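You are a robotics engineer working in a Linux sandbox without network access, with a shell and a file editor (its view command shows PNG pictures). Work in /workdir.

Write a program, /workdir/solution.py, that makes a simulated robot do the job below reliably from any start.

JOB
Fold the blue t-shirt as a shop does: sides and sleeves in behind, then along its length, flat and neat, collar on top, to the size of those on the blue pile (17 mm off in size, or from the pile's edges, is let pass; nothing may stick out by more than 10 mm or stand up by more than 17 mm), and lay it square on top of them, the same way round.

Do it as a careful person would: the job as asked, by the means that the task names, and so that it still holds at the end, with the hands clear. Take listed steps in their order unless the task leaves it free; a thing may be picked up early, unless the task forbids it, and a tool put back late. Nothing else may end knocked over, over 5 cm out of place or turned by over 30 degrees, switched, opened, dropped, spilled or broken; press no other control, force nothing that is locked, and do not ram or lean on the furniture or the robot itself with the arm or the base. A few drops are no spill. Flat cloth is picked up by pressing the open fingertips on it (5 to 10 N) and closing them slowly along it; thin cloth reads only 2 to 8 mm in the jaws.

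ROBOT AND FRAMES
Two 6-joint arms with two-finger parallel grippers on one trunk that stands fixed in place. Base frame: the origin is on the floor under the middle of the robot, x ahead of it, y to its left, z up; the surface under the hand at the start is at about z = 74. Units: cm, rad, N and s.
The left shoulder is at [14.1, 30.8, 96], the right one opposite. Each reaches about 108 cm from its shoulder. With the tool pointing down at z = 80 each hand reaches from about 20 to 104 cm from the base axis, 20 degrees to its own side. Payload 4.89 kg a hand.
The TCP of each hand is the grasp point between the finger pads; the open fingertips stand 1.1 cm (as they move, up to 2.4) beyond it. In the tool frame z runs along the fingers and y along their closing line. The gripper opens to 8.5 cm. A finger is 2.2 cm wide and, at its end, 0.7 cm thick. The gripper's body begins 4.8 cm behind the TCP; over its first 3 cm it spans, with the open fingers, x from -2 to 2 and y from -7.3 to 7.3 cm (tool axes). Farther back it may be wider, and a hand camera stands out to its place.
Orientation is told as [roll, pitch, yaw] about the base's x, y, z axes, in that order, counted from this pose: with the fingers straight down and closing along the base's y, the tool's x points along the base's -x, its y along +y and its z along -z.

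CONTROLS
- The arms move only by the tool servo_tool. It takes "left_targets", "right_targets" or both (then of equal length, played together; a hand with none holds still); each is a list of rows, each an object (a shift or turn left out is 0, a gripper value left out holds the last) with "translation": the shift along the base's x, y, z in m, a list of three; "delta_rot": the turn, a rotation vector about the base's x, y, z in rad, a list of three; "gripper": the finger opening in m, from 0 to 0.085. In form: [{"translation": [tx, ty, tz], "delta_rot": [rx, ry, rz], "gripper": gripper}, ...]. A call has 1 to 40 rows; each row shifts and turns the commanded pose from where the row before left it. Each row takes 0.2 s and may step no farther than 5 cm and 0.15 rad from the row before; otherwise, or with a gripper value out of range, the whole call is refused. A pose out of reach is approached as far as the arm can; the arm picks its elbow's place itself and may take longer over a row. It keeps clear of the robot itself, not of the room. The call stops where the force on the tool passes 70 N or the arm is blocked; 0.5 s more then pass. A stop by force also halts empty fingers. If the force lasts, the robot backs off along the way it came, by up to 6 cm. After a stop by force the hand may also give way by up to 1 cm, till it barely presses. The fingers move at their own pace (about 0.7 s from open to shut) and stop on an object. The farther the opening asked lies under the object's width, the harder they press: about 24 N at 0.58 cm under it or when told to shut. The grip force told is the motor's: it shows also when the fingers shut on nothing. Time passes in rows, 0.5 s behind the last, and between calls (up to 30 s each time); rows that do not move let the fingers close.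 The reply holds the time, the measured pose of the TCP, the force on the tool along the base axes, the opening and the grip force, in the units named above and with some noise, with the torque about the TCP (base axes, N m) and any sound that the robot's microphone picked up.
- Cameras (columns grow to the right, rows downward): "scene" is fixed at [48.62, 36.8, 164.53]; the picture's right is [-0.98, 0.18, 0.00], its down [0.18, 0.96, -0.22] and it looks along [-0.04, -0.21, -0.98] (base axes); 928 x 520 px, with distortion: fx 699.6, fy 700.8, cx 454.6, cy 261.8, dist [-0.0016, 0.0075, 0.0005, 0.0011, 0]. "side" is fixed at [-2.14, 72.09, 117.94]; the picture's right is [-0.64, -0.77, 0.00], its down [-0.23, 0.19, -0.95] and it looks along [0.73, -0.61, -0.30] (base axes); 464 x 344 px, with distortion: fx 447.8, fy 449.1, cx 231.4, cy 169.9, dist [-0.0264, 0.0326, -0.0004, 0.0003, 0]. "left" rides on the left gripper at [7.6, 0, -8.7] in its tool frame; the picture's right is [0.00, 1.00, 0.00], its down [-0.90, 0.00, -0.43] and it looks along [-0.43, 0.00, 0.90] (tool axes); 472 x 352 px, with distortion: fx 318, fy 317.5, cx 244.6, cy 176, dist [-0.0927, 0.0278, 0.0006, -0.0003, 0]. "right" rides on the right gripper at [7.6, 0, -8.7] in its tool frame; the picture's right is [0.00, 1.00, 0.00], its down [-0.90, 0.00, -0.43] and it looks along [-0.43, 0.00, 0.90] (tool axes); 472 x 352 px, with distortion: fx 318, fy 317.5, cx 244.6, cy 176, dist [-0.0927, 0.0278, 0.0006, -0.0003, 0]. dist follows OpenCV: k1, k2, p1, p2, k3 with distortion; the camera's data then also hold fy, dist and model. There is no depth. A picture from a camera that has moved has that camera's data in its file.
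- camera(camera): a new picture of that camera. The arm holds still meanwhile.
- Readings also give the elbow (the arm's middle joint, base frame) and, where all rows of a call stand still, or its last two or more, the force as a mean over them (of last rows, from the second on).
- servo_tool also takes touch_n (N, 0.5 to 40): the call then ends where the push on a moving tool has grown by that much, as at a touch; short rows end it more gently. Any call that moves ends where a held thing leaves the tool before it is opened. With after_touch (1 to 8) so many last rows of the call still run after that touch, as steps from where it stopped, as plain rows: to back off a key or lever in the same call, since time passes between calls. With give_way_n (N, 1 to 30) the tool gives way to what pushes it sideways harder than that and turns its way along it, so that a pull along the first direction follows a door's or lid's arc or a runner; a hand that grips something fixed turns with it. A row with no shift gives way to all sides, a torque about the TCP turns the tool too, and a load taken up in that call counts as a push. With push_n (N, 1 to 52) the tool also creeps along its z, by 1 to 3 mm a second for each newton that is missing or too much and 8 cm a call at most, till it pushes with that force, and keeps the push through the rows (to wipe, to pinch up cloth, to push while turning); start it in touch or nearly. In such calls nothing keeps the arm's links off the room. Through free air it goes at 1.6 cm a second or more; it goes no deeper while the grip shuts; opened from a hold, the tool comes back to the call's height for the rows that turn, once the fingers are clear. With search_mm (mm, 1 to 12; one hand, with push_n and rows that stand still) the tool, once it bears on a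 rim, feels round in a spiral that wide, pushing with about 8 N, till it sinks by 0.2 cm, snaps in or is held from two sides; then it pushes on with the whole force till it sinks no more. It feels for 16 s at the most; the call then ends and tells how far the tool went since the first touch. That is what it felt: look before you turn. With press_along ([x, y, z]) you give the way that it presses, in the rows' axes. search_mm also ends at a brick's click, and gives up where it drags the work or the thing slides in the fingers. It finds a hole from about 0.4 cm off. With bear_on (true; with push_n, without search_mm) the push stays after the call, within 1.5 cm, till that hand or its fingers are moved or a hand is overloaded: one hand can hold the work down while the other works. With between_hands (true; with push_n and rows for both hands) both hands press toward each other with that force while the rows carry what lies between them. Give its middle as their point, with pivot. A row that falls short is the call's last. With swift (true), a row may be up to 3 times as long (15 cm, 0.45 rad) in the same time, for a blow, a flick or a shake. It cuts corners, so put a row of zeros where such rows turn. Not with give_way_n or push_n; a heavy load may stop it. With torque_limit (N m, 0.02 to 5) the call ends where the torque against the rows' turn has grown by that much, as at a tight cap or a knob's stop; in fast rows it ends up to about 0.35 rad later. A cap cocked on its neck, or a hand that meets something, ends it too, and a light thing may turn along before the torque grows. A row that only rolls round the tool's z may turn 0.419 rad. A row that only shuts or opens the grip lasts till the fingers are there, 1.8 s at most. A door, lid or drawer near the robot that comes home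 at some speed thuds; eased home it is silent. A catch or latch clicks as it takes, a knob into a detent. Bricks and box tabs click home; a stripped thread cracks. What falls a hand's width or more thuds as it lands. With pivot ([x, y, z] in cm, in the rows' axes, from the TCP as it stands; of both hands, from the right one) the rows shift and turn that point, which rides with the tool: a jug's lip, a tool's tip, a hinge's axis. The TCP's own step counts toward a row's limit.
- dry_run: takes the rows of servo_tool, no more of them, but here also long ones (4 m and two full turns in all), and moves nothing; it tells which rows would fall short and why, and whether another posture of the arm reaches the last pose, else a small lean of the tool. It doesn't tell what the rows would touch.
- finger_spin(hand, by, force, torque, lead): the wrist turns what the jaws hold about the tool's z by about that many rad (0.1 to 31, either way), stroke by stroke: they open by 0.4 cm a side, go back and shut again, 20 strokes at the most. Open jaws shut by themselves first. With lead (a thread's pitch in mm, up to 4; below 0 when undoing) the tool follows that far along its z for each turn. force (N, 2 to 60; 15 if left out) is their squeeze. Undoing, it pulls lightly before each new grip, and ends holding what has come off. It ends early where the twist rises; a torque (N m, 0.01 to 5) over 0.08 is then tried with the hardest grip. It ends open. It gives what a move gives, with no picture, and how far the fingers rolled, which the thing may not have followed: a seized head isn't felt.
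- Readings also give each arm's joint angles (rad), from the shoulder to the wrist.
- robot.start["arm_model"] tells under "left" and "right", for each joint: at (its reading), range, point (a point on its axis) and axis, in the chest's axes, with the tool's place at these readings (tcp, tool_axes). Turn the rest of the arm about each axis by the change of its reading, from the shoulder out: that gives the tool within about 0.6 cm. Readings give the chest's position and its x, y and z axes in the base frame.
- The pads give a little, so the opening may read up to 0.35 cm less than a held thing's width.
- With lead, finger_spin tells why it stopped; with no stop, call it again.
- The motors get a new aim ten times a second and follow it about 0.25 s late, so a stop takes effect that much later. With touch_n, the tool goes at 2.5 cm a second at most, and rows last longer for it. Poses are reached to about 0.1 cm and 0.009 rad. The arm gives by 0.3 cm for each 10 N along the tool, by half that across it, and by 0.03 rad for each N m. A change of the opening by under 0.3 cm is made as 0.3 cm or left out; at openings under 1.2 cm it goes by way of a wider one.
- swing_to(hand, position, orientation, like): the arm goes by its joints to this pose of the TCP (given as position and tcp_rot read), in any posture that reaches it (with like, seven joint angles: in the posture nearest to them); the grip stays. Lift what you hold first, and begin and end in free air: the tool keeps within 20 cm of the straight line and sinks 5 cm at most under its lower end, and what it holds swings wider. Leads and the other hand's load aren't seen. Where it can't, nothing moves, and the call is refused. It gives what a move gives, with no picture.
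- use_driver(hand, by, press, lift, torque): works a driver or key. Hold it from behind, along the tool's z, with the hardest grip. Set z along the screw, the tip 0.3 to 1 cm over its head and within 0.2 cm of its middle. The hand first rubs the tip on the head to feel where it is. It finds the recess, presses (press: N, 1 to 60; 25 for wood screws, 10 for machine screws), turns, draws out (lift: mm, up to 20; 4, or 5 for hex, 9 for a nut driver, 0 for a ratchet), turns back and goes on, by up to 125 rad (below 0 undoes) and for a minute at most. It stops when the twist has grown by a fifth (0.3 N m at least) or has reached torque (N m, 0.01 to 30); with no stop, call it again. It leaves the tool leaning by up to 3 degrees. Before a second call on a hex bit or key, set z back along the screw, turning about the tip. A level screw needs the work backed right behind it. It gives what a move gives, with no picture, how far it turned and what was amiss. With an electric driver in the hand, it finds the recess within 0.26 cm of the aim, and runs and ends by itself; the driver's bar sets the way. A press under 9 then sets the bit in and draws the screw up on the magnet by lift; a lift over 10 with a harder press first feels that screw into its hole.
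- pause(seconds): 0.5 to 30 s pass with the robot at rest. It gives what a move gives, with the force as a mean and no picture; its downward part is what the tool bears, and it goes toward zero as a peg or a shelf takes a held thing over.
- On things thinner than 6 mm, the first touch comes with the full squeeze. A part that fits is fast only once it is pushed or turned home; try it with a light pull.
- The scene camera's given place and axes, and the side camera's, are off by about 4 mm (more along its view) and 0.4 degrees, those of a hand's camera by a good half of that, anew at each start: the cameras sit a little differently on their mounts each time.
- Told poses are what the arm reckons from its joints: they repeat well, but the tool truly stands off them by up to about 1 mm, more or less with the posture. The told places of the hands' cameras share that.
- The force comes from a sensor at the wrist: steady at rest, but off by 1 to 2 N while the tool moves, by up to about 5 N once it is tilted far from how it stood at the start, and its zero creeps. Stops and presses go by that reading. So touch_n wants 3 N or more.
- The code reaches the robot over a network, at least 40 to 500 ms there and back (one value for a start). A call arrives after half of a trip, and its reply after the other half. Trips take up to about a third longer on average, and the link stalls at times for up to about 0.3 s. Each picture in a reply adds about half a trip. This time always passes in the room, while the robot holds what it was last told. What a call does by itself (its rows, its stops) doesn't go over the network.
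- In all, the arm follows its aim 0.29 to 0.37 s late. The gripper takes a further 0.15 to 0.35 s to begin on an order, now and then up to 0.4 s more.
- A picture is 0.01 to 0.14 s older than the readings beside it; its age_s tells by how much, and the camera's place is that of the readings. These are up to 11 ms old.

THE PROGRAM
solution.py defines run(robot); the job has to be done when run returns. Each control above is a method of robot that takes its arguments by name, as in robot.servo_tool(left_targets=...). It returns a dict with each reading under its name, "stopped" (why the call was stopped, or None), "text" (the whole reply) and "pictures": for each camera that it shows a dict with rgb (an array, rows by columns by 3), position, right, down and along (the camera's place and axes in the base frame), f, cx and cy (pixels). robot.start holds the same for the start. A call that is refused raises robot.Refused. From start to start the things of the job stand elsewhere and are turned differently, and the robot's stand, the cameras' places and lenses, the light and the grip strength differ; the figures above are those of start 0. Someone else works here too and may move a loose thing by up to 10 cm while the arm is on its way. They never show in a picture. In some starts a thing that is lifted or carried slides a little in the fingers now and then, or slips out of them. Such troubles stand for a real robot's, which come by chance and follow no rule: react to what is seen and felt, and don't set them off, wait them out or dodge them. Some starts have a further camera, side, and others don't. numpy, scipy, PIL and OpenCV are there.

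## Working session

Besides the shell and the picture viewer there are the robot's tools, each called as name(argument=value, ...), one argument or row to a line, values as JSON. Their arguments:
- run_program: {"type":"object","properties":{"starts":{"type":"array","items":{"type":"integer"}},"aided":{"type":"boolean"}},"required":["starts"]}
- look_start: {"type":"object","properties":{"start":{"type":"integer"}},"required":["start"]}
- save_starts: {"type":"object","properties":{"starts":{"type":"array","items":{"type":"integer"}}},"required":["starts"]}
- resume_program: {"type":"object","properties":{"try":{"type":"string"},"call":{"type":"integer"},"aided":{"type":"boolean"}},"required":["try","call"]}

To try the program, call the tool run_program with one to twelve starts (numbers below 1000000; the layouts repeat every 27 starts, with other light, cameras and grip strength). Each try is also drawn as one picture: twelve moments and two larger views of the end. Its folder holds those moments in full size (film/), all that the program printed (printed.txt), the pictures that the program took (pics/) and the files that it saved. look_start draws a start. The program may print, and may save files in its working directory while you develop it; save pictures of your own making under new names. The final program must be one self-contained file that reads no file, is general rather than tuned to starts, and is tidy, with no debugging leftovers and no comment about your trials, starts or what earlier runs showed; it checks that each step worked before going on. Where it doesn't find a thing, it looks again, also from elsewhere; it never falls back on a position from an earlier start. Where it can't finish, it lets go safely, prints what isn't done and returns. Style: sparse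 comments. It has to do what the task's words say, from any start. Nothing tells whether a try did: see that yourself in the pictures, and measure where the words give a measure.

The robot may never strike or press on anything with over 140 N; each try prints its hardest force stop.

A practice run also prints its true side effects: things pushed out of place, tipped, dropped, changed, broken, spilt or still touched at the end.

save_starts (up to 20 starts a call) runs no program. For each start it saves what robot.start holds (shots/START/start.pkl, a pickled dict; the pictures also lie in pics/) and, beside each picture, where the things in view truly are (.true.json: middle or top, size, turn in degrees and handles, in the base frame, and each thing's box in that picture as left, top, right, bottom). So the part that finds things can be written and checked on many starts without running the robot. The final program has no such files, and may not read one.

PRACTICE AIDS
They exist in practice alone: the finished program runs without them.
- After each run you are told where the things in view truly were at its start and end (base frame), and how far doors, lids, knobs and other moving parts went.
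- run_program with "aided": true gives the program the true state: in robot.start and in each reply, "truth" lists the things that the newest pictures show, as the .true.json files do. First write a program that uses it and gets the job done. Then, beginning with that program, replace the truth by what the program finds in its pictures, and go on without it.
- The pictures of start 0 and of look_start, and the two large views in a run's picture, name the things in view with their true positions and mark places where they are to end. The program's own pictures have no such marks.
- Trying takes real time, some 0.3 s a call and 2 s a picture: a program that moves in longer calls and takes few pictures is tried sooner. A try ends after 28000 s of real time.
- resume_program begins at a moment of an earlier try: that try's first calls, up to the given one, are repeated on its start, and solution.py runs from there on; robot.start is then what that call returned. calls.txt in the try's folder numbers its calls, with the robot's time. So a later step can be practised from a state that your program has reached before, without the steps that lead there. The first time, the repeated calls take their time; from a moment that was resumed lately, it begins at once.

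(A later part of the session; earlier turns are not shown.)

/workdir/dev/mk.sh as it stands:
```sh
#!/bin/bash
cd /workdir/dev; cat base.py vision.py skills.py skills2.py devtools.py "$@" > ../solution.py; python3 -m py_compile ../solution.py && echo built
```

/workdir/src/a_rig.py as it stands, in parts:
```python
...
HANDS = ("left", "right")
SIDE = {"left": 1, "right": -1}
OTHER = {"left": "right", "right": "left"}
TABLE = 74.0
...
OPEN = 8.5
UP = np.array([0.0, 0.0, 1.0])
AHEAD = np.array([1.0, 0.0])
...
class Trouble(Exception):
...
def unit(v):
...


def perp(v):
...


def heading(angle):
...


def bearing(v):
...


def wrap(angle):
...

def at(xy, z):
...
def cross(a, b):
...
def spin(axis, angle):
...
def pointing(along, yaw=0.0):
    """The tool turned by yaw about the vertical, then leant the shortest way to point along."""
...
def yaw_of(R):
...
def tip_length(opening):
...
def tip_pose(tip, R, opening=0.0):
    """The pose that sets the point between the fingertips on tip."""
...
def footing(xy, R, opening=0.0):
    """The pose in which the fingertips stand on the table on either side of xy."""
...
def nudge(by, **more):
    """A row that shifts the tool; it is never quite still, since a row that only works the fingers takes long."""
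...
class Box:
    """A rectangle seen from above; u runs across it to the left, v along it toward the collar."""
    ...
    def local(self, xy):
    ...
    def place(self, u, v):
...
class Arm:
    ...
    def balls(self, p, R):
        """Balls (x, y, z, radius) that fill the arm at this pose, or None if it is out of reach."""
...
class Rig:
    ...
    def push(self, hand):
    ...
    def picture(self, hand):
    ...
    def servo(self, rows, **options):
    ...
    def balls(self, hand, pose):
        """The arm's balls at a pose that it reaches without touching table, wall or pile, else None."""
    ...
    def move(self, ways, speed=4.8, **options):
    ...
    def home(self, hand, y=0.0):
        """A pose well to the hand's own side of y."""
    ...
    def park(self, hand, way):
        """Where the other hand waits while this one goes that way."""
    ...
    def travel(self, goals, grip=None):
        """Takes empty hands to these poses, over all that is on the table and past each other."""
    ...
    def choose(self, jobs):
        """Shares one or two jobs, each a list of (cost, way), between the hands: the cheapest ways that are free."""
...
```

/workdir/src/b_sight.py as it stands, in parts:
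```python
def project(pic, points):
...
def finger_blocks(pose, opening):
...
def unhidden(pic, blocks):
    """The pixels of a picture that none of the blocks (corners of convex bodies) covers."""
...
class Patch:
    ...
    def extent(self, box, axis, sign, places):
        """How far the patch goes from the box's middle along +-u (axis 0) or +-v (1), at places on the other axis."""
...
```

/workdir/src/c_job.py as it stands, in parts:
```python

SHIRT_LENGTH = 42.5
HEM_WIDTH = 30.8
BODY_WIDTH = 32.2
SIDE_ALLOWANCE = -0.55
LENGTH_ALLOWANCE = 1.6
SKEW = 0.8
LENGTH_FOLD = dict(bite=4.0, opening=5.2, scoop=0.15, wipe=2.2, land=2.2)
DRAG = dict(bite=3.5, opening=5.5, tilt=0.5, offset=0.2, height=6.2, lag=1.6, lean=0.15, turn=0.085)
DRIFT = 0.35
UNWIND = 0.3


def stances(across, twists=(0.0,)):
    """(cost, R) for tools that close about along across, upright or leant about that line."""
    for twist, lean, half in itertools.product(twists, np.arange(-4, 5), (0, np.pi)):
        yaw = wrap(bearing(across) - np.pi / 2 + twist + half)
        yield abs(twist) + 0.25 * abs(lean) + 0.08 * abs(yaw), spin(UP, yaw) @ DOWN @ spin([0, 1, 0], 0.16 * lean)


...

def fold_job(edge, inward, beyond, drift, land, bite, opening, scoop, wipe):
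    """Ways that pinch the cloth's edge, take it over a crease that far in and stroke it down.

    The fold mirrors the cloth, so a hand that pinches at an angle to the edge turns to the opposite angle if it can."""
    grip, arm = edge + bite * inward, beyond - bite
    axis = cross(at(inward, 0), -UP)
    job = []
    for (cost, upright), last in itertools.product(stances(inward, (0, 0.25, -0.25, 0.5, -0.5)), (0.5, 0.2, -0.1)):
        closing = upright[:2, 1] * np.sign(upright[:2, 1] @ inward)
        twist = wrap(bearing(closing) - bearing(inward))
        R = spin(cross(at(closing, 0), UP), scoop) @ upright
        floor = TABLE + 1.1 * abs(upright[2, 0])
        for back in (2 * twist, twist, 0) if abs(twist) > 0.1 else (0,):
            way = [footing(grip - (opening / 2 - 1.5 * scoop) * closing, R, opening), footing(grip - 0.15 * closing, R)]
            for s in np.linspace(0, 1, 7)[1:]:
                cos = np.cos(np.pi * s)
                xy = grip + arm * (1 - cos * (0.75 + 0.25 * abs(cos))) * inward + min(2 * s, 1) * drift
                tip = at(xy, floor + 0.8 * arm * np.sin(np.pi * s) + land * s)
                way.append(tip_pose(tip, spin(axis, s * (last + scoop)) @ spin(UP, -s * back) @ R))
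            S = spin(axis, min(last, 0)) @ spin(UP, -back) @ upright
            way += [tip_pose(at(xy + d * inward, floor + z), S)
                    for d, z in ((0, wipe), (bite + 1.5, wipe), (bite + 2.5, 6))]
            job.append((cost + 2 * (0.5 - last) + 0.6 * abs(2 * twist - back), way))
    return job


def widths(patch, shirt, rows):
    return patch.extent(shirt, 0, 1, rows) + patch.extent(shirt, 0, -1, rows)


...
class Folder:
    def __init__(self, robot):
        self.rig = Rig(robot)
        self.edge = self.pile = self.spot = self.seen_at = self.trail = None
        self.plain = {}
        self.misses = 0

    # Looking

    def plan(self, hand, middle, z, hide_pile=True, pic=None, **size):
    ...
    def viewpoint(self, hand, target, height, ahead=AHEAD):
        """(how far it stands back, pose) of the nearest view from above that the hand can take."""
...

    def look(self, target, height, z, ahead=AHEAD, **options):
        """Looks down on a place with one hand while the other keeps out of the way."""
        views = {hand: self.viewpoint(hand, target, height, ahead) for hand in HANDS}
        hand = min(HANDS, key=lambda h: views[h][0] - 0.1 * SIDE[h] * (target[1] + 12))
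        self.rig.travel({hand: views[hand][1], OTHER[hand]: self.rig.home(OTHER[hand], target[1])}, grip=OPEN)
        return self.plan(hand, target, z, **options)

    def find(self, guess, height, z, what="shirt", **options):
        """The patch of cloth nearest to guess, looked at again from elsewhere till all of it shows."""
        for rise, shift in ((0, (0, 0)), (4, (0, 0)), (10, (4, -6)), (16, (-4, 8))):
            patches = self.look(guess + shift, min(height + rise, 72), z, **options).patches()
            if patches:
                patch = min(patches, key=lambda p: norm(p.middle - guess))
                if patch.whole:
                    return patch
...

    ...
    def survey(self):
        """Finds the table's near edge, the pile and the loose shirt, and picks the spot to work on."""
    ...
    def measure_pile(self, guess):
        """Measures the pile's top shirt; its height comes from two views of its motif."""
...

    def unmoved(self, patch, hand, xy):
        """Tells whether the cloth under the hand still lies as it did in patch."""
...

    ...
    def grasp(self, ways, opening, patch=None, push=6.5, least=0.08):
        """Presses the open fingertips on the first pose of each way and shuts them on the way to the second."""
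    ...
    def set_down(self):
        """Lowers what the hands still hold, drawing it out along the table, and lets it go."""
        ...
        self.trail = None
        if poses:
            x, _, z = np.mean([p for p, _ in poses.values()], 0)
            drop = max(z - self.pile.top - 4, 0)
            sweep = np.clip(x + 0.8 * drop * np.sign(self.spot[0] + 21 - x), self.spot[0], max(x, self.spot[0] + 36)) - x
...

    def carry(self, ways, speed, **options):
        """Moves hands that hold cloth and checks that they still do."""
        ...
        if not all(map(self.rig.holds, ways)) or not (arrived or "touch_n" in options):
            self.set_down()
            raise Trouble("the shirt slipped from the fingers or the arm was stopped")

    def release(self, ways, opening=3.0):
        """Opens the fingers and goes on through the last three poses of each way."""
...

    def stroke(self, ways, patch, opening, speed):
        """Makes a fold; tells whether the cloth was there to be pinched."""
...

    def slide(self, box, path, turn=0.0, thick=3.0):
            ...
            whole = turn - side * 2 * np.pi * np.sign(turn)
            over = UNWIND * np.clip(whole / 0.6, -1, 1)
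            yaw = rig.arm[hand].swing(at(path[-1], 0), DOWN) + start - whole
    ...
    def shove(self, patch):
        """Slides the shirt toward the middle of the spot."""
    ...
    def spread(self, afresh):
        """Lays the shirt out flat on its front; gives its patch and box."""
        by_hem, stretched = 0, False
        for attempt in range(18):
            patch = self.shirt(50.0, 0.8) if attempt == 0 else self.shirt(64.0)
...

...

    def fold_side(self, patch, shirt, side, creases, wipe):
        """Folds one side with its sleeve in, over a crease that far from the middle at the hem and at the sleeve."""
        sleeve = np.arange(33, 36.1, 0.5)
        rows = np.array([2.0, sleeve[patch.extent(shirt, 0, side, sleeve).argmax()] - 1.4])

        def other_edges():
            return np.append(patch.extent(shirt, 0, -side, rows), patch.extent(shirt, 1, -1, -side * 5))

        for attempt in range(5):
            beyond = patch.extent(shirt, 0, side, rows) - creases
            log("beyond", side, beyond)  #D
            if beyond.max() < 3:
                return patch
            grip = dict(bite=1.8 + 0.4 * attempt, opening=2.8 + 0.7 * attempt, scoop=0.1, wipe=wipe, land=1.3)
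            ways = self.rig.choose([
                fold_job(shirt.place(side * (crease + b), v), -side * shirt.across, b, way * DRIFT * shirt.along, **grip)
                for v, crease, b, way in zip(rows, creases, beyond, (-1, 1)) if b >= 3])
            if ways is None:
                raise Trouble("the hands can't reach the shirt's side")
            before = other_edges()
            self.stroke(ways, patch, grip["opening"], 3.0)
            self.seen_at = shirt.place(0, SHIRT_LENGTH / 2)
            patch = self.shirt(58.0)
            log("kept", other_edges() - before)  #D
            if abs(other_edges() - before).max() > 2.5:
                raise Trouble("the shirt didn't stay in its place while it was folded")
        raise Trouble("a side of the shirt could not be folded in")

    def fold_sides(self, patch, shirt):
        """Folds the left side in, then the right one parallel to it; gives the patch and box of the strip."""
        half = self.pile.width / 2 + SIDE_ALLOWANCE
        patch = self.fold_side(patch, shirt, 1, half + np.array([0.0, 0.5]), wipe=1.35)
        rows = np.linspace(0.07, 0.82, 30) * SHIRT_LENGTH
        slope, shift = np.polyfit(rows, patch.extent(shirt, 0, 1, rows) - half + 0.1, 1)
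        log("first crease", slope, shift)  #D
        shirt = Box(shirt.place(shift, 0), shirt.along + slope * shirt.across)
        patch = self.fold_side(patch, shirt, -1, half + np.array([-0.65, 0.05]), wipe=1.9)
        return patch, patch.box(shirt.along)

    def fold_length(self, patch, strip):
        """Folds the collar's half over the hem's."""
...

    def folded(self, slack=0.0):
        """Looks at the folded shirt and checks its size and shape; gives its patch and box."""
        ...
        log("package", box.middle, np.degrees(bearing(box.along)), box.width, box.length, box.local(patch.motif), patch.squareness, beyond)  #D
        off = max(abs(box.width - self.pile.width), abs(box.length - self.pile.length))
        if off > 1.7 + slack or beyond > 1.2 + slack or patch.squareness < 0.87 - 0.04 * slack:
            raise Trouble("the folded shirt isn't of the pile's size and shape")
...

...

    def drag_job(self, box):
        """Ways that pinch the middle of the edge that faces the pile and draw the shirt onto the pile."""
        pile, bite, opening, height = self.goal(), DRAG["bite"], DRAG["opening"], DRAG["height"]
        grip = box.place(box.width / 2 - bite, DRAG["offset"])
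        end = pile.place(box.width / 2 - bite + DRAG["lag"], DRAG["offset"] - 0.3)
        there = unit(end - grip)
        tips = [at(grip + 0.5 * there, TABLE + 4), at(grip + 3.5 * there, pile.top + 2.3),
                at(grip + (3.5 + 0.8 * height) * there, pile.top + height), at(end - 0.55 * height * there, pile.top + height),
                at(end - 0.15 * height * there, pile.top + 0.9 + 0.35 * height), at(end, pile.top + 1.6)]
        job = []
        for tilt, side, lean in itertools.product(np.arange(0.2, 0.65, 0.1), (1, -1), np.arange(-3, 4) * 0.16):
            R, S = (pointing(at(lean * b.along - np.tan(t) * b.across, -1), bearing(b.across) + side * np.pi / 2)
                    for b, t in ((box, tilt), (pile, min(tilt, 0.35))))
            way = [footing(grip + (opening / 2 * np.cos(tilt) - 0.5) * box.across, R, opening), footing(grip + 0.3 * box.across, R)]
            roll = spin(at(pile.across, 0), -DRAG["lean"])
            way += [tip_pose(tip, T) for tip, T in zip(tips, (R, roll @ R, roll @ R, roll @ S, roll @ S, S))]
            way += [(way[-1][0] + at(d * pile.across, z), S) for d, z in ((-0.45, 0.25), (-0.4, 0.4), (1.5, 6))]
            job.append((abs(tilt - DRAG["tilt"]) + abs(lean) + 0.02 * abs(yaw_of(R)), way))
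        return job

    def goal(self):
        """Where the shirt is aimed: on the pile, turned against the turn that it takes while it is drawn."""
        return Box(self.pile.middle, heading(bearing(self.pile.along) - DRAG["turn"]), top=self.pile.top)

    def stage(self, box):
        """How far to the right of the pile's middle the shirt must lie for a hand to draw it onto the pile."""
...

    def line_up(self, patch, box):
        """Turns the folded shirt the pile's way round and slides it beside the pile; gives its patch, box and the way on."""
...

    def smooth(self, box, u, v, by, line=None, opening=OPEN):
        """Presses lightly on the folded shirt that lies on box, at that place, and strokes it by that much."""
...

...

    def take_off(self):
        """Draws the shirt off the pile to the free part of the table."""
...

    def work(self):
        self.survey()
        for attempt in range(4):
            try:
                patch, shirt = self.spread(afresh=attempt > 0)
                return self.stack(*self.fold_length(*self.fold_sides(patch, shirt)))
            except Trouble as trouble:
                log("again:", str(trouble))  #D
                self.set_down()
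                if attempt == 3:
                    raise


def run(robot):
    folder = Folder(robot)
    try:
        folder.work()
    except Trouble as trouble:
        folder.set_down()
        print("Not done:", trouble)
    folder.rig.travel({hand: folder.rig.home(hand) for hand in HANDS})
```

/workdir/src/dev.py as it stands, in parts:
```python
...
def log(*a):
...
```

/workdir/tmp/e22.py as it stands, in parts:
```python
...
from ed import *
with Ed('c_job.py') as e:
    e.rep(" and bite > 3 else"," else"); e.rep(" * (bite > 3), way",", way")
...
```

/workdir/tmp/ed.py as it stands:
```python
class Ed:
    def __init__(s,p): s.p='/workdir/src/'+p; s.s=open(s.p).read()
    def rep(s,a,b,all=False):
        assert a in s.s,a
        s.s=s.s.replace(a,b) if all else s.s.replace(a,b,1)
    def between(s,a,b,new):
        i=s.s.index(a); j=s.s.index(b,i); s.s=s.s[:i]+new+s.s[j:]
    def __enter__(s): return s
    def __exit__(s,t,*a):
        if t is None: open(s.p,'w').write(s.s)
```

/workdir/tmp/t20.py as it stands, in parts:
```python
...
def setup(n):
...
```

```bash
cd /workdir; python3 tmp/a6.py 019 110 40 53; grep -h -E "strip|package|on pile" runs/019_start110/log.txt | grep -v "#" | cut -c1-150; awk '/1941\] package/,/2235\] on pile/' runs/021_start137/log.txt | grep -v pic | cut -c1-200; cat > tmp/t24.py <<'EOF'
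import sys; sys.path.insert(0,'/workdir/tmp')
from t20 import *
for n in range(27):
    f=setup(n); box=Box((0,0),AHEAD,17.6,22.5); reach=f.stage(box); g=f.goal(); b=Box(g.place(-reach,0),g.along,17.6,22.5)
    w=f.rig.choose([f.drag_job(b)]); (h,way),=w.items()
    print(n,h,reach,'start',b.local(b.middle+way[0][1][:2,2]),'end',b.local(b.middle+way[-4][1][:2,2]),'cam',b.local(b.middle+way[0][1][:2,0]))
EOF
python3 tmp/t24.py
```

```text
== 110
line_up  TL,TR,BL,BR [ 8.1 10.1] [-8.5 10.1] [ 8.9 -9.3] [-8.4 -9.6] neck [ 0.5 11.7] T 3.8 0.27
check    TL,TR,BL,BR [8.4 8.5] [-9.3  9.9] [  7.8 -10. ] [ -9.6 -10.3] neck [ 1.3 10.4] T 4.3 0.27
smooth   TL,TR,BL,BR [8.5 8.8] [-9.2  9.8] [  8.3 -10.2] [ -9.4 -10.5] neck [ 1.5 10.3] T 3.8 0.29
smooth   TL,TR,BL,BR [8.6 8.8] [-9.1  9.9] [  8.2 -10.2] [ -9.4 -10.2] neck [ 1.6 10.5] T 3.8 0.28
smooth   TL,TR,BL,BR [8.6 8.8] [-9.2  9.9] [  8.1 -10.3] [ -9.5 -10.4] neck [ 1.6 10.5] T 3.8 0.29
== 40
line_up  TL,TR,BL,BR [ 8.3 10.5] [-9.2 10.1] [  9. -10.] [-9.3 -9.8] neck [-0.6 11.9] T 3.4 0.29
check    TL,TR,BL,BR [9.1 7.3] [-10.3   9.9] [  7.1 -10.8] [-11.3 -10.2] neck [-0.  10.7] T 4.4 0.29
smooth   TL,TR,BL,BR [9.5 8.1] [-10.2   9.9] [  7.4 -11.3] [-10.9 -10.4] neck [ 0.4 10.6] T 3.4 0.31
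smooth   TL,TR,BL,BR [9.6 8.1] [-10.6   9.1] [  7.1 -11.5] [-11.1 -10.7] neck [ 0.1 10.6] T 3.5 0.31
smooth   TL,TR,BL,BR [9.6 8.1] [-10.3   9.6] [  7.1 -11.5] [-11.2 -10.4] neck [ 0.1 10.6] T 3.5 0.31
== 53
line_up  TL,TR,BL,BR [ 8.3 10.2] [-9.8 10.4] [ 8.2 -9.6] [-9.5 -9.9] neck [-0.8 11.5] T 3.7 0.28
[1171] strip [78.71, 0.31] 2.29 17.63 43.17
[1359] package [64.85, -0.39] -175.57 17.98 22.29 [0.61, -3.73] 0.92 0.37
[1551] package [79.11, 6.92] -2.47 17.83 22.64 [0.62, -3.77] 0.93 0.19
[1664] package [92.63, 13.66] 4.59 17.88 22.48 [0.59, -3.62] 0.93 0.23
[1882] on pile [0.16, 0.12] 1.02 18.76 22.54 [0.63, 0.45] 1.11
[1967] on pile [0.59, 0.16] 0.21 19.5 22.55 [1.81, -3.16] 1.71
[2045] on pile [0.58, 0.16] 0.59 19.46 22.56 [1.81, -3.0] 1.73
[2110] on pile [0.53, 0.22] 0.77 19.42 22.76 [1.6, -2.97] 1.68
[1941] package [92.18, 12.8] 3.62 18.45 21.7 [-0.63, -2.4] 0.93 0.31
[1941] off stage -0.1 -0.39 -0.01 26.83
[1944] #95 t=228.4 n=2  ('l', [88.26, 16.14, 98.8], 8.53, [0.1, -0.5, 0.1]) ('r', [42.03, -42.0, 111.95], 8.53, [0.5, -0.2, 0.3])
[1946] #96 t=229.7 n=2  ('l', [88.2, 15.93, 98.69], 8.53, [0.2, -0.4, 0.5])
[1951] #98 t=232.6 n=3  ('l', [85.01, 20.65, 98.69], 8.53, [0.1, -0.9, -0.4])
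[1955] #100 t=234.6 n=3  ('l', [89.83, 21.94, 98.59], 8.53, [0.1, -0.8, -1.4])
[1959] #102 t=237.0 n=4  ('l', [85.61, 10.8, 98.76], 8.53, [0.6, -0.4, 0.4])
[1961] relief line_up
[1964] #104 t=239.7 n=6  ('l', [91.92, 21.23, 82.88], 5.52, [0.2, -0.3, 0.0]) ('r', [42.01, -42.02, 111.97], 5.52, [0.0, 0.2, 0.6])
[1966] changed 0.04 2269
[1978] #106 t=241.9 n=3  ('l', [91.75, 21.28, 77.08], 5.52, [0.9, -0.4, 0.0])
[2032] #107 t=244.3 n=7  ('l', [92.02, 19.71, 77.22], 0.84, [-0.9, 2.2, 11.5])
[2158] #108 t=249.1 n=19  ('l', [90.45, 47.45, 83.91], 0.84, [0.5, -3.4, 6.6])
[2231] #109 t=253.4 n=9  ('l', [90.47, 49.39, 89.9], 3.53, [0.1, 0.0, -0.2])
[2233] #110 t=255.4 n=5  ('l', [86.08, 40.58, 107.03], 8.53, [-0.2, 0.6, -0.8]) ('r', [42.06, -41.98, 112.06], 8.53, [0.3, -0.1, 0.3])
[2235] on pile [-0.13, -0.38] -2.0 18.71 21.76 [0.59, -0.56] 1.65 [-10.76, -11.34] [10.28, 10.25]
0 left 25.950000000000003 start [-0.2  0. ] end [-0.2  0. ] cam [ 0. -1.]
1 left 25.950000000000003 start [-0.2 -0. ] end [-0.2 -0. ] cam [-0. -1.]
2 left 26.450000000000003 start [-0.3  0. ] end [-0.3  0. ] cam [ 0. -1.]
3 left 25.950000000000003 start [-0.2 -0. ] end [-0.2 -0. ] cam [-0. -1.]
4 left 25.950000000000003 start [-0.2  0. ] end [-0.2  0. ] cam [-0. -1.]
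5 left 25.950000000000003 start [-0.2 -0. ] end [-0.2 -0. ] cam [ 0. -1.]
6 left 25.950000000000003 start [-0.2  0. ] end [-0.2  0. ] cam [-0. -1.]
7 left 25.950000000000003 start [-0.2  0. ] end [-0.2  0. ] cam [ 0. -1.]
8 left 25.950000000000003 start [-0.2  0. ] end [-0.2  0. ] cam [-0. -1.]
9 left 25.950000000000003 start [-0.2  0. ] end [-0.2  0. ] cam [-0. -1.]
10 left 25.950000000000003 start [-0.2  0. ] end [-0.2  0. ] cam [-0. -1.]
11 left 25.950000000000003 start [-0.2  0. ] end [-0.2  0. ] cam [-0. -1.]
12 left 25.950000000000003 start [-0.2  0. ] end [-0.2  0. ] cam [-0. -1.]
13 left 25.950000000000003 start [-0.2 -0. ] end [-0.2 -0. ] cam [-0. -1.]
14 left 25.950000000000003 start [-0.2 -0. ] end [-0.2 -0. ] cam [ 0. -1.]
15 left 25.950000000000003 start [-0.2 -0. ] end [-0.2 -0. ] cam [-0. -1.]
16 left 25.950000000000003 start [-0.2  0. ] end [-0.2  0. ] cam [ 0. -1.]
17 left 25.950000000000003 start [-0.2  0. ] end [-0.2  0. ] cam [ 0. -1.]
18 left 25.950000000000003 start [-0.2  0. ] end [-0.2  0. ] cam [-0. -1.]
19 left 25.950000000000003 start [-0.2  0. ] end [-0.2  0. ] cam [-0. -1.]
20 left 25.950000000000003 start [-0.2  0. ] end [-0.2  0. ] cam [-0. -1.]
21 left 25.950000000000003 start [-0.2  0. ] end [-0.2  0. ] cam [ 0. -1.]
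22 left 25.950000000000003 start [-0.2 -0. ] end [-0.2 -0. ] cam [-0. -1.]
23 left 25.950000000000003 start [-0.2 -0. ] end [-0.2 -0. ] cam [ 0. -1.]
24 left 25.950000000000003 start [-0.2 -0. ] end [-0.2 -0. ] cam [-0. -1.]
25 left 25.950000000000003 start [-0.2 -0. ] end [-0.2 -0. ] cam [-0. -1.]
26 left 25.950000000000003 start [-0.2  0. ] end [-0.2  0. ] cam [-0. -1.]
```

```bash
cd /workdir/src; cp c_job.py ../dev/c_job_021.py; cat >> b_sight.py <<'EOF'


def relief(views, box, cell=0.25):
    """(places, heights) of the cloth on box, found where its grain agrees in all views (picture, free pixels)."""
    u, v = np.meshgrid(np.arange(1, box.width - 1, cell), np.arange(1, box.length - 3, cell))
    xy = box.place(u[..., None] - box.width / 2, v[..., None] - box.length / 2)
    grains = []
    for pic, free in views:
        grey = np.log(pic["rgb"].astype(np.float32).sum(2) + 10)
        grain = cv2.GaussianBlur(grey, (0, 0), 0.8) - cv2.GaussianBlur(grey, (0, 0), 3.5)
        grains.append(grain * (free > 0) / np.sqrt(cv2.GaussianBlur(grain ** 2, (0, 0), 2.5) + 1e-5))
    levels, scores = box.top + np.arange(0, 6.5, 0.1), []
    for z in levels:
        points = np.dstack([xy, np.full(u.shape, z)])
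        seen = np.array([cv2.remap(grain, project(pic, points).astype(np.float32), None, cv2.INTER_LINEAR)
                         for (pic, _), grain in zip(views, grains)])
        joint, single = (cv2.GaussianBlur(x, (0, 0), 0.6 / cell) for x in (seen.sum(0) ** 2, (seen ** 2).sum(0)))
        scores.append((joint - single) / ((len(views) - 1) * single + 1e-3))
    score = np.max(scores, 0)
    sure = score >= 0.5 * np.median(score)
    return xy[sure], ndi.median_filter(levels[np.argmax(scores, 0)], 5)[sure]
EOF
cat > ../tmp/e23.py <<'EOF'
import sys; sys.path.insert(0,'/workdir/tmp')
from ed import *
with Ed('c_job.py') as e:
    e.between('SHIRT_LENGTH = ','def stances','''SHIRT_LENGTH = 42.5
HEM_WIDTH = 30.8
BODY_WIDTH = 32.2
ATTEMPTS = 4

# Drawing the folded shirt onto the pile widens it, turns it and shifts its upper half; these make up for that.
SIDE_ALLOWANCE = -0.55
LENGTH_ALLOWANCE = 1.8
SKEW = 0.8
DRAG_TURN = 0.085
DRAG_LAG = 1.6
DRAG_OPENING = 5.5


''')
    e.between('def fold_job(','def widths(','''def fold_job(edge, inward, beyond, drift, twists, land, bite, opening, scoop, wipe):
    """Ways that pinch the cloth's edge, take it over a crease that far in and stroke it down."""
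    grip, arm = edge + bite * inward, beyond - bite
    axis = cross(at(inward, 0), -UP)
    job = []
    for (cost, upright), last in itertools.product(stances(inward, twists), (0.5, 0.2, -0.1)):
        closing = upright[:2, 1] * np.sign(upright[:2, 1] @ inward)
        R = spin(cross(at(closing, 0), UP), scoop) @ upright
        floor = TABLE + 1.1 * abs(upright[2, 0])
        way = [footing(grip - (opening / 2 - 1.5 * scoop) * closing, R, opening), footing(grip - 0.15 * closing, R)]
        for s in np.linspace(0, 1, 7)[1:]:
            cos = np.cos(np.pi * s)
            xy = grip + arm * (1 - cos * (0.75 + 0.25 * abs(cos))) * inward + min(2 * s, 1) * drift
            z = floor + 0.8 * arm * np.sin(np.pi * s) + land * s
            way.append(tip_pose(at(xy, z), spin(axis, s * (last + scoop)) @ R))
        R = spin(axis, min(last, 0)) @ upright
        way += [tip_pose(at(xy + d * inward, floor + z), R)
                for d, z in ((0, wipe), (bite + 1.5, wipe), (bite + 2.5, 6))]
        job.append((cost + 2 * (0.5 - last), way))
    return job


''')
    e.rep("        self.misses = 0\n\n    # Looking","        self.misses = 0\n        self.on_pile = False\n\n    # Looking")
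    e.between('    def look(','    def find(','''    def hover(self, target, height, ahead):
        """Sets a hand over a place, to look down on it, while the other keeps out of the way; gives the hand."""
        views = {hand: self.viewpoint(hand, target, height, ahead) for hand in HANDS}
        hand = min(HANDS, key=lambda h: views[h][0] - 0.1 * SIDE[h] * (target[1] + 12))
        self.rig.travel({hand: views[hand][1], OTHER[hand]: self.rig.home(OTHER[hand], target[1])}, grip=OPEN)
        return hand

    def look(self, target, height, z, ahead=AHEAD, **options):
        return self.plan(self.hover(target, height, ahead), target, z, **options)

''')
    e.rep('''    def unmoved(''','''    def bump(self, box):
        """(height, place) of the highest part of the folded shirt on box, over the rest of it."""
        rig = self.rig
        ahead = box.along * np.sign(box.along[0])
        hand = self.hover(box.middle, box.top - TABLE + 33, ahead)
        p, R = rig.pose(hand)
        views = []
        for forth, aside in ((0, 0), (-3, 5), (2, 6), (2, -6), (-3, -5)):
            pose = p + at(forth * ahead + aside * perp(ahead), 0), R
            if rig.balls(hand, pose) is not None and rig.move({hand: [pose] * 2}):
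                pic = rig.picture(hand)
                views.append((pic, unhidden(pic, finger_blocks(rig.pose(hand), OPEN))))
        if len(views) < 2:
            raise Trouble("the folded shirt can't be seen from enough sides")
        xy, z = relief(views, box)
        log("bump", z.max() - np.median(z), np.median(z) - box.top, box.local(xy[z.argmax()]), len(views))  #D
        return z.max() - np.median(z), xy[z.argmax()]

    def unmoved(''')
    e.between('    def fold_side(','    def folded(','''    def fold_side(self, patch, shirt, side, creases, wipe):
        """Folds one side with its sleeve in, over a crease that far from the middle at the hem and at the sleeve."""
        sleeve = np.arange(29.6, 34.7, 0.5)
        out = np.minimum(patch.extent(shirt, 0, side, sleeve), patch.extent(shirt, 0, side, sleeve + 1.4))
        rows = np.array([2.0, sleeve[(out + 0.35 * sleeve).argmax()]])

        def other_edges():
            return np.append(patch.extent(shirt, 0, -side, rows), patch.extent(shirt, 1, -1, -side * 5))

        for attempt in range(5):
            beyond = patch.extent(shirt, 0, side, rows) - creases
            log("beyond", side, beyond, rows)  #D
            if beyond.max() < 3:
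                return patch
            opening = 2.8 + 0.7 * attempt
            ways = self.rig.choose([
                fold_job(shirt.place(side * (crease + b), v), -side * shirt.across, b, drift * shirt.along,
                         twists=(0, 0.25, -0.25, 0.5, -0.5), land=1.3, bite=1.8 + 0.4 * attempt, opening=opening,
                         scoop=0.1, wipe=wipe)
                for v, crease, b, drift in zip(rows, creases, beyond, (-0.35, 0.35)) if b >= 3])
            if ways is None:
                raise Trouble("the hands can't reach the shirt's side")
            before = other_edges()
            self.fold(ways, patch, opening, 3.0)
            self.seen_at = shirt.place(0, SHIRT_LENGTH / 2)
            patch = self.shirt(58.0)
            log("kept", other_edges() - before)  #D
            if abs(other_edges() - before).max() > 4:
                raise Trouble("the shirt didn't stay in its place while it was folded")
        raise Trouble("a side of the shirt could not be folded in")

    def fold_sides(self, patch, shirt):
        """Folds the left side in, then the right one, so that the strip narrows a little toward the hem."""
        half = self.pile.width / 2 + SIDE_ALLOWANCE
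        patch = self.fold_side(patch, shirt, 1, half + np.array([0.0, 0.5]), wipe=1.35)
        rows = np.linspace(0.07, 0.82, 30) * SHIRT_LENGTH
        slope, shift = np.polyfit(rows, patch.extent(shirt, 0, 1, rows) - half + 0.1, 1)
        log("first crease", slope, shift)  #D
        shirt = Box(shirt.place(shift, 0), shirt.along + slope * shirt.across)
        patch = self.fold_side(patch, shirt, -1, half - np.array([0.55, 0.05]), wipe=1.9)
        strip = patch.box(shirt.along)
        log("widths", widths(patch, strip, np.linspace(-15, 15, 7)))  #D
        if abs(widths(patch, strip, np.linspace(-15, 15, 7)) - 2 * half - 0.5).max() > 1.8:
            raise Trouble("the sides were not folded in evenly")
        return patch, strip

    def fold_length(self, patch, strip):
        """Folds the collar's half over the hem's; gives the patch and box of the folded shirt."""
        for _ in range(5):
            log("strip", strip.middle, np.degrees(bearing(strip.along)), strip.width, strip.length)  #D
            crease = max(strip.length, SHIRT_LENGTH + 0.4) - strip.length / 2 - self.pile.length - LENGTH_ALLOWANCE
            jobs = []
            for side in (1, -1):
                u = side * (min(patch.extent(strip, 0, side, strip.length / 2 - 6), strip.width / 2) - 1.8)
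                v = patch.extent(strip, 1, 1, u)
                outward = side * np.sign(strip.across[1]) * np.array([0, 0.25, 0.5])
                jobs.append(fold_job(strip.place(u, v), -strip.along, v - crease, (0.35 * side + SKEW) * strip.across,
                                     twists=outward, land=2.2, bite=4.0, opening=5.2, scoop=0.15, wipe=2.2))
            ways = self.rig.choose(jobs)
            if ways is None:
                self.shove(patch)
            elif self.fold(ways, patch, 5.2, 4.0):
                self.seen_at = strip.place(0, crease - self.pile.length / 2)
                patch, box = self.folded()
                if self.bump(box)[0] > 2.0:
                    raise Trouble("the folded shirt isn't flat")
                return patch, box
            patch = self.shirt(58.0)
            strip = patch.box(strip.along)
        raise Trouble("the shirt could not be folded along its length")

''')
    e.rep("    def stroke(self, ways","    def fold(self, ways")
    e.rep('''        off = max(abs(box.width - self.pile.width), abs(box.length - self.pile.length))
        if off > 1.7 + slack or''','''        off = max(abs(box.width + 0.4 - self.pile.width), abs(box.length - 0.4 - self.pile.length))
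        if off > 1.3 + slack or''')
    e.between('    def drag_job(','    def stage(','''    def drag_job(self, box):
        """Ways that pinch the middle of the edge that faces the pile and draw the shirt onto the pile."""
        pile, u = self.goal(), box.width / 2 - 3.5
        grip, end = box.place(u, 0.2), pile.place(u + DRAG_LAG, -0.1)
        there = unit(end - grip)
        tips = [at(grip + 0.5 * there, TABLE + 4), at(grip + 3.5 * there, pile.top + 2.3),
                at(grip + 8.5 * there, pile.top + 6.2), at(end - 3.4 * there, pile.top + 6.2),
                at(end - 0.9 * there, pile.top + 3.1), at(end, pile.top + 1.6)]
        roll = spin(at(pile.across, 0), -0.15)
        job = []
        for tilt, side, lean in itertools.product(np.arange(0.2, 0.65, 0.1), (1, -1), np.arange(-3, 4) * 0.16):
            R, S = (pointing(at(lean * b.along - np.tan(t) * b.across, -1), bearing(b.across) + side * np.pi / 2)
                    for b, t in ((box, tilt), (pile, min(tilt, 0.35))))
            way = [footing(grip + (DRAG_OPENING / 2 * np.cos(tilt) - 0.5) * box.across, R, DRAG_OPENING),
                   footing(grip + 0.3 * box.across, R)]
            way += map(tip_pose, tips, (R, roll @ R, roll @ R, roll @ S, roll @ S, S))
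            way += [(way[-1][0] + at(d * pile.across, z), S) for d, z in ((-0.45, 0.25), (-0.4, 0.4), (1.5, 6))]
            job.append((abs(tilt - 0.5) + abs(lean) + 0.02 * abs(yaw_of(R)), way))
        return job

    def goal(self):
        """Where the shirt is aimed: on the pile, turned against the turn that it takes while it is drawn."""
        return Box(self.pile.middle, heading(bearing(self.pile.along) - DRAG_TURN), top=self.pile.top)

''')
    e.between('    def smooth(','    def take_off(','''    def smooth(self, box, place, by, line, opening=OPEN):
        """Presses lightly on the shirt on box with the fingers apart along line, and strokes it; in the box's axes."""
        rig = self.rig
        by, line = (box.place(*v) - box.middle for v in (by, line))
        ways = rig.choose([[(cost, [tip_pose(at(box.place(*place), box.top + z), R, opening) for z in (5.2, 1.3)])
                            for cost, R in stances(line)]])
        log("smooth", place, bool(ways))  #D
        for hand, way in (ways or {}).items():
            rig.travel({hand: way[0], OTHER[hand]: rig.park(hand, way)}, grip=opening)
            rig.move({hand: way[1:]}, speed=0.3, touch_n=3)
            log("touch at", rig.pose(hand)[0][2] - tip_length(opening) - box.top, rig.push(hand))  #D
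            rig.servo({hand: [nudge(at(by, 0) / 3)] * 3 + [nudge(UP), nudge(4 * UP)]})

    def pat(self, side):
        """Pats one side of the shirt flush with the pile, at its fold and at its shoulder."""
        rig, pile = self.rig, self.pile
        out, on = at(side * pile.across, 0), at(pile.along, 0)
        flush = at(pile.place(side * (pile.width / 2 + 1.4), -4.5), pile.top)
        tips = [flush + d * out + v * on + z * UP for d, v, z in ((4, 0, 5.5), (0, 0, 2), (0, 7.7, 2), (4, 7.7, 2))]
        ways = rig.choose([[(cost, [tip_pose(tip, R, OPEN) for tip in tips])
                            for cost, R in stances(pile.along) if R[2, 2] < -0.99]])
        log("pat", side, bool(ways))  #D
        for hand, way in (ways or {}).items():
            rig.travel({hand: way[0], OTHER[hand]: rig.park(hand, way)}, grip=OPEN)
            pat = [d * out for d in (0, -2, -1.2, -0.8, 0, 0, 4)]
            rig.servo({hand: [nudge(step) for step in [-3.25 * UP] * 2 + pat + [3.85 * on] * 2 + pat + [4 * UP] * 2]})

    def neaten(self):
        """Strokes the sides and the pinched shoulder flat and pats the sides flush."""
        self.smooth(self.pile, (5.5, -3.2), by=(1.3, 0), line=(0, 1))
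        self.smooth(self.pile, (-6.2, -4.0), by=(-1.0, 0), line=(0, 1))
        self.smooth(self.pile, (5.2, 3.0), by=(0, 1.8), line=(1, 0), opening=4.5)
        self.pat(1)
        self.pat(-1)

    def stack(self, patch, box):
        """Draws the folded shirt onto the pile by a pinch through both its halves and neatens it there."""
        for least in (0.55, 0.5, 0.45, 0.3):
            patch, box, ways = self.line_up(patch, box)
            if self.grasp(ways, DRAG_OPENING, patch, push=5.0, least=least):
                break
            patch, box = self.folded(1.0)
            self.smooth(box, (5.5, -3.0), by=(1.2, 0), line=(0, 1))
            patch, box = self.folded(0.6)
        else:
            raise Trouble("the folded shirt could not be pinched")
        self.on_pile = True
        self.carry({h: way[2:-3] for h, way in ways.items()}, 2.5)
        self.release(ways, 3.5)
        motif = box.local(patch.motif)
        if self.misfit(motif) > 3.2:
            raise Trouble("the shirt didn't land on the pile")
        self.neaten()
        if self.misfit(motif) > 1.8:
            raise Trouble("the shirt doesn't lie square on the pile")
        if self.bump(self.pile)[0] > 1.5:
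            raise Trouble("the shirt doesn't lie flat on the pile")

    def misfit(self, motif):
        """How far the shirt, whose motif lay at that place of its box, is off the pile's edges or size."""
        pile = self.pile
        patch = self.find(pile.middle, pile.top - TABLE + 36, pile.top + 1.6, hide_pile=False, ahead=pile.along)
        outline = pile.local(patch.outline)
        beyond = np.array([outline.max(0), -outline.min(0)]) - [pile.width / 2, pile.length / 2]
        box = patch.box(pile.along)  #D
        log("on pile", pile.local(box.middle), np.degrees(wrap(bearing(box.along) - bearing(pile.along))), box.width, box.length, patch.motif is not None and pile.local(patch.motif) - motif, beyond.T)  #D
        if patch.motif is None:
            return np.inf
        return max(beyond.max(), beyond.sum(0).max() - 0.6, *abs(pile.local(patch.motif) - motif))

''')
    e.rep('''                self.set_down()
                return self.measure_pile(pile.middle)''','''                self.set_down()
                self.on_pile = False
                return self.measure_pile(pile.middle)''')
    e.s=e.s[:e.s.index('    def work(')]+'''    def work(self):
        """Does the job; what doesn't come out right is spread and folded anew."""
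        self.survey()
        for attempt in range(ATTEMPTS):
            try:
                if self.on_pile:
                    self.take_off()
                patch, shirt = self.spread(afresh=attempt > 0)
                return self.stack(*self.fold_length(*self.fold_sides(patch, shirt)))
            except Trouble as trouble:
                log("again:", str(trouble))  #D
                if attempt == ATTEMPTS - 1:
                    raise
                self.set_down()

    def withdraw(self):
        self.set_down()
        self.rig.travel({hand: self.rig.home(hand) for hand in HANDS})


def run(robot):
    folder = Folder(robot)
    for step in (folder.work, folder.withdraw):
        try:
            step()
        except Trouble as trouble:
            print("Not done:", trouble)
'''
    e.rep("for attempt in range(18):","for attempt in range(16):")
    e.rep("over = UNWIND * np.clip","over = 0.3 * np.clip")
    e.rep("drop = max(z - self.pile.top - 4, 0)","drop = max(z - self.pile.top - 4, 0)")
    e.rep("        if poses:\n            x, _, z","        if poses and self.spot is not None:\n            x, _, z")
EOF
python3 ../tmp/e23.py; grep -n "UNWIND\|DRIFT\|LENGTH_FOLD\|DRAG\[" c_job.py; grep -n "stroke\|relief" mock.py view.py dev.py
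```

```text
mock.py:84:def stroke(f,m,*a,**k):
mock.py:94:after('hang_and_lay',lay); after('stroke',stroke); after('slide',slide); after('release',release)
view.py:51:def relief_of(D,tag,n=-1):
view.py:65:    u,v,z,sc=relief([(x['pic'],x['free']) for x in V],b,np.arange(base-1.5,base+6.5,.1),cell=.15,window=.45)
dev.py:53:def relief_views(f, middle, z, ahead=AHEAD, height=31):
dev.py:65:def with_relief(name, where, tag=None):
dev.py:69:        f.rig.tag = tag or name; relief_views(f, *where(f, r)); f.rig.tag = None
dev.py:70:        log("relief", name)
dev.py:73:def all_reliefs():
dev.py:74:    with_relief("fold_sides", lambda f, r: (r[1].place(0, 9), 76))
dev.py:75:    with_relief("line_up", lambda f, r: (r[1].middle, 76.5, r[1].along))
```

```bash
cd /workdir; ls; ls src tmp | head -120; cat src/mk.sh; wc -l src/*.py
```

```text
__pycache__
dev
pics
runs
shots
solution.py
src
start0
tmp
src:
a_rig.py
b_sight.py
c_job.py
dev.py
mk.sh
mock.py
stereo.py
v1.py
view.py

tmp:
a.png
a1.py
a10.py
a11.py
a12.py
a2.py
a3.py
a4.py
a5.py
a6.py
a7.py
a8.py
a9.py
b.png
e1.py
e20.py
e21.py
e22.py
e23.py
ed.py
m1.txt
m2.txt
mock
o1.png
o2.png
ortho.py
overview.py
rebuild.py
s.png
s1.png
s2.png
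t1.py
t10.py
t11.py
t12.py
t13.py
t2.py
t20.py
t21.py
t22.py
t23.py
t24.py
t3.py
t4.py
t5.py
t6.py
t7.py
t8.py
t9.py
tab.py
#!/bin/bash
# mk.sh [extra.py ...] : dev build;  mk.sh final : clean build
cd /workdir/src
if [ "$1" = final ]; then cat a_rig.py b_sight.py c_job.py | grep -v '#D$' > ../solution.py; else cat a_rig.py b_sight.py c_job.py dev.py "$@" > ../solution.py; fi
python3 -m py_compile ../solution.py && echo built
  324 src/a_rig.py
  185 src/b_sight.py
  699 src/c_job.py
   82 src/dev.py
  103 src/mock.py
   34 src/stereo.py
   40 src/v1.py
   75 src/view.py
 1542 total
```

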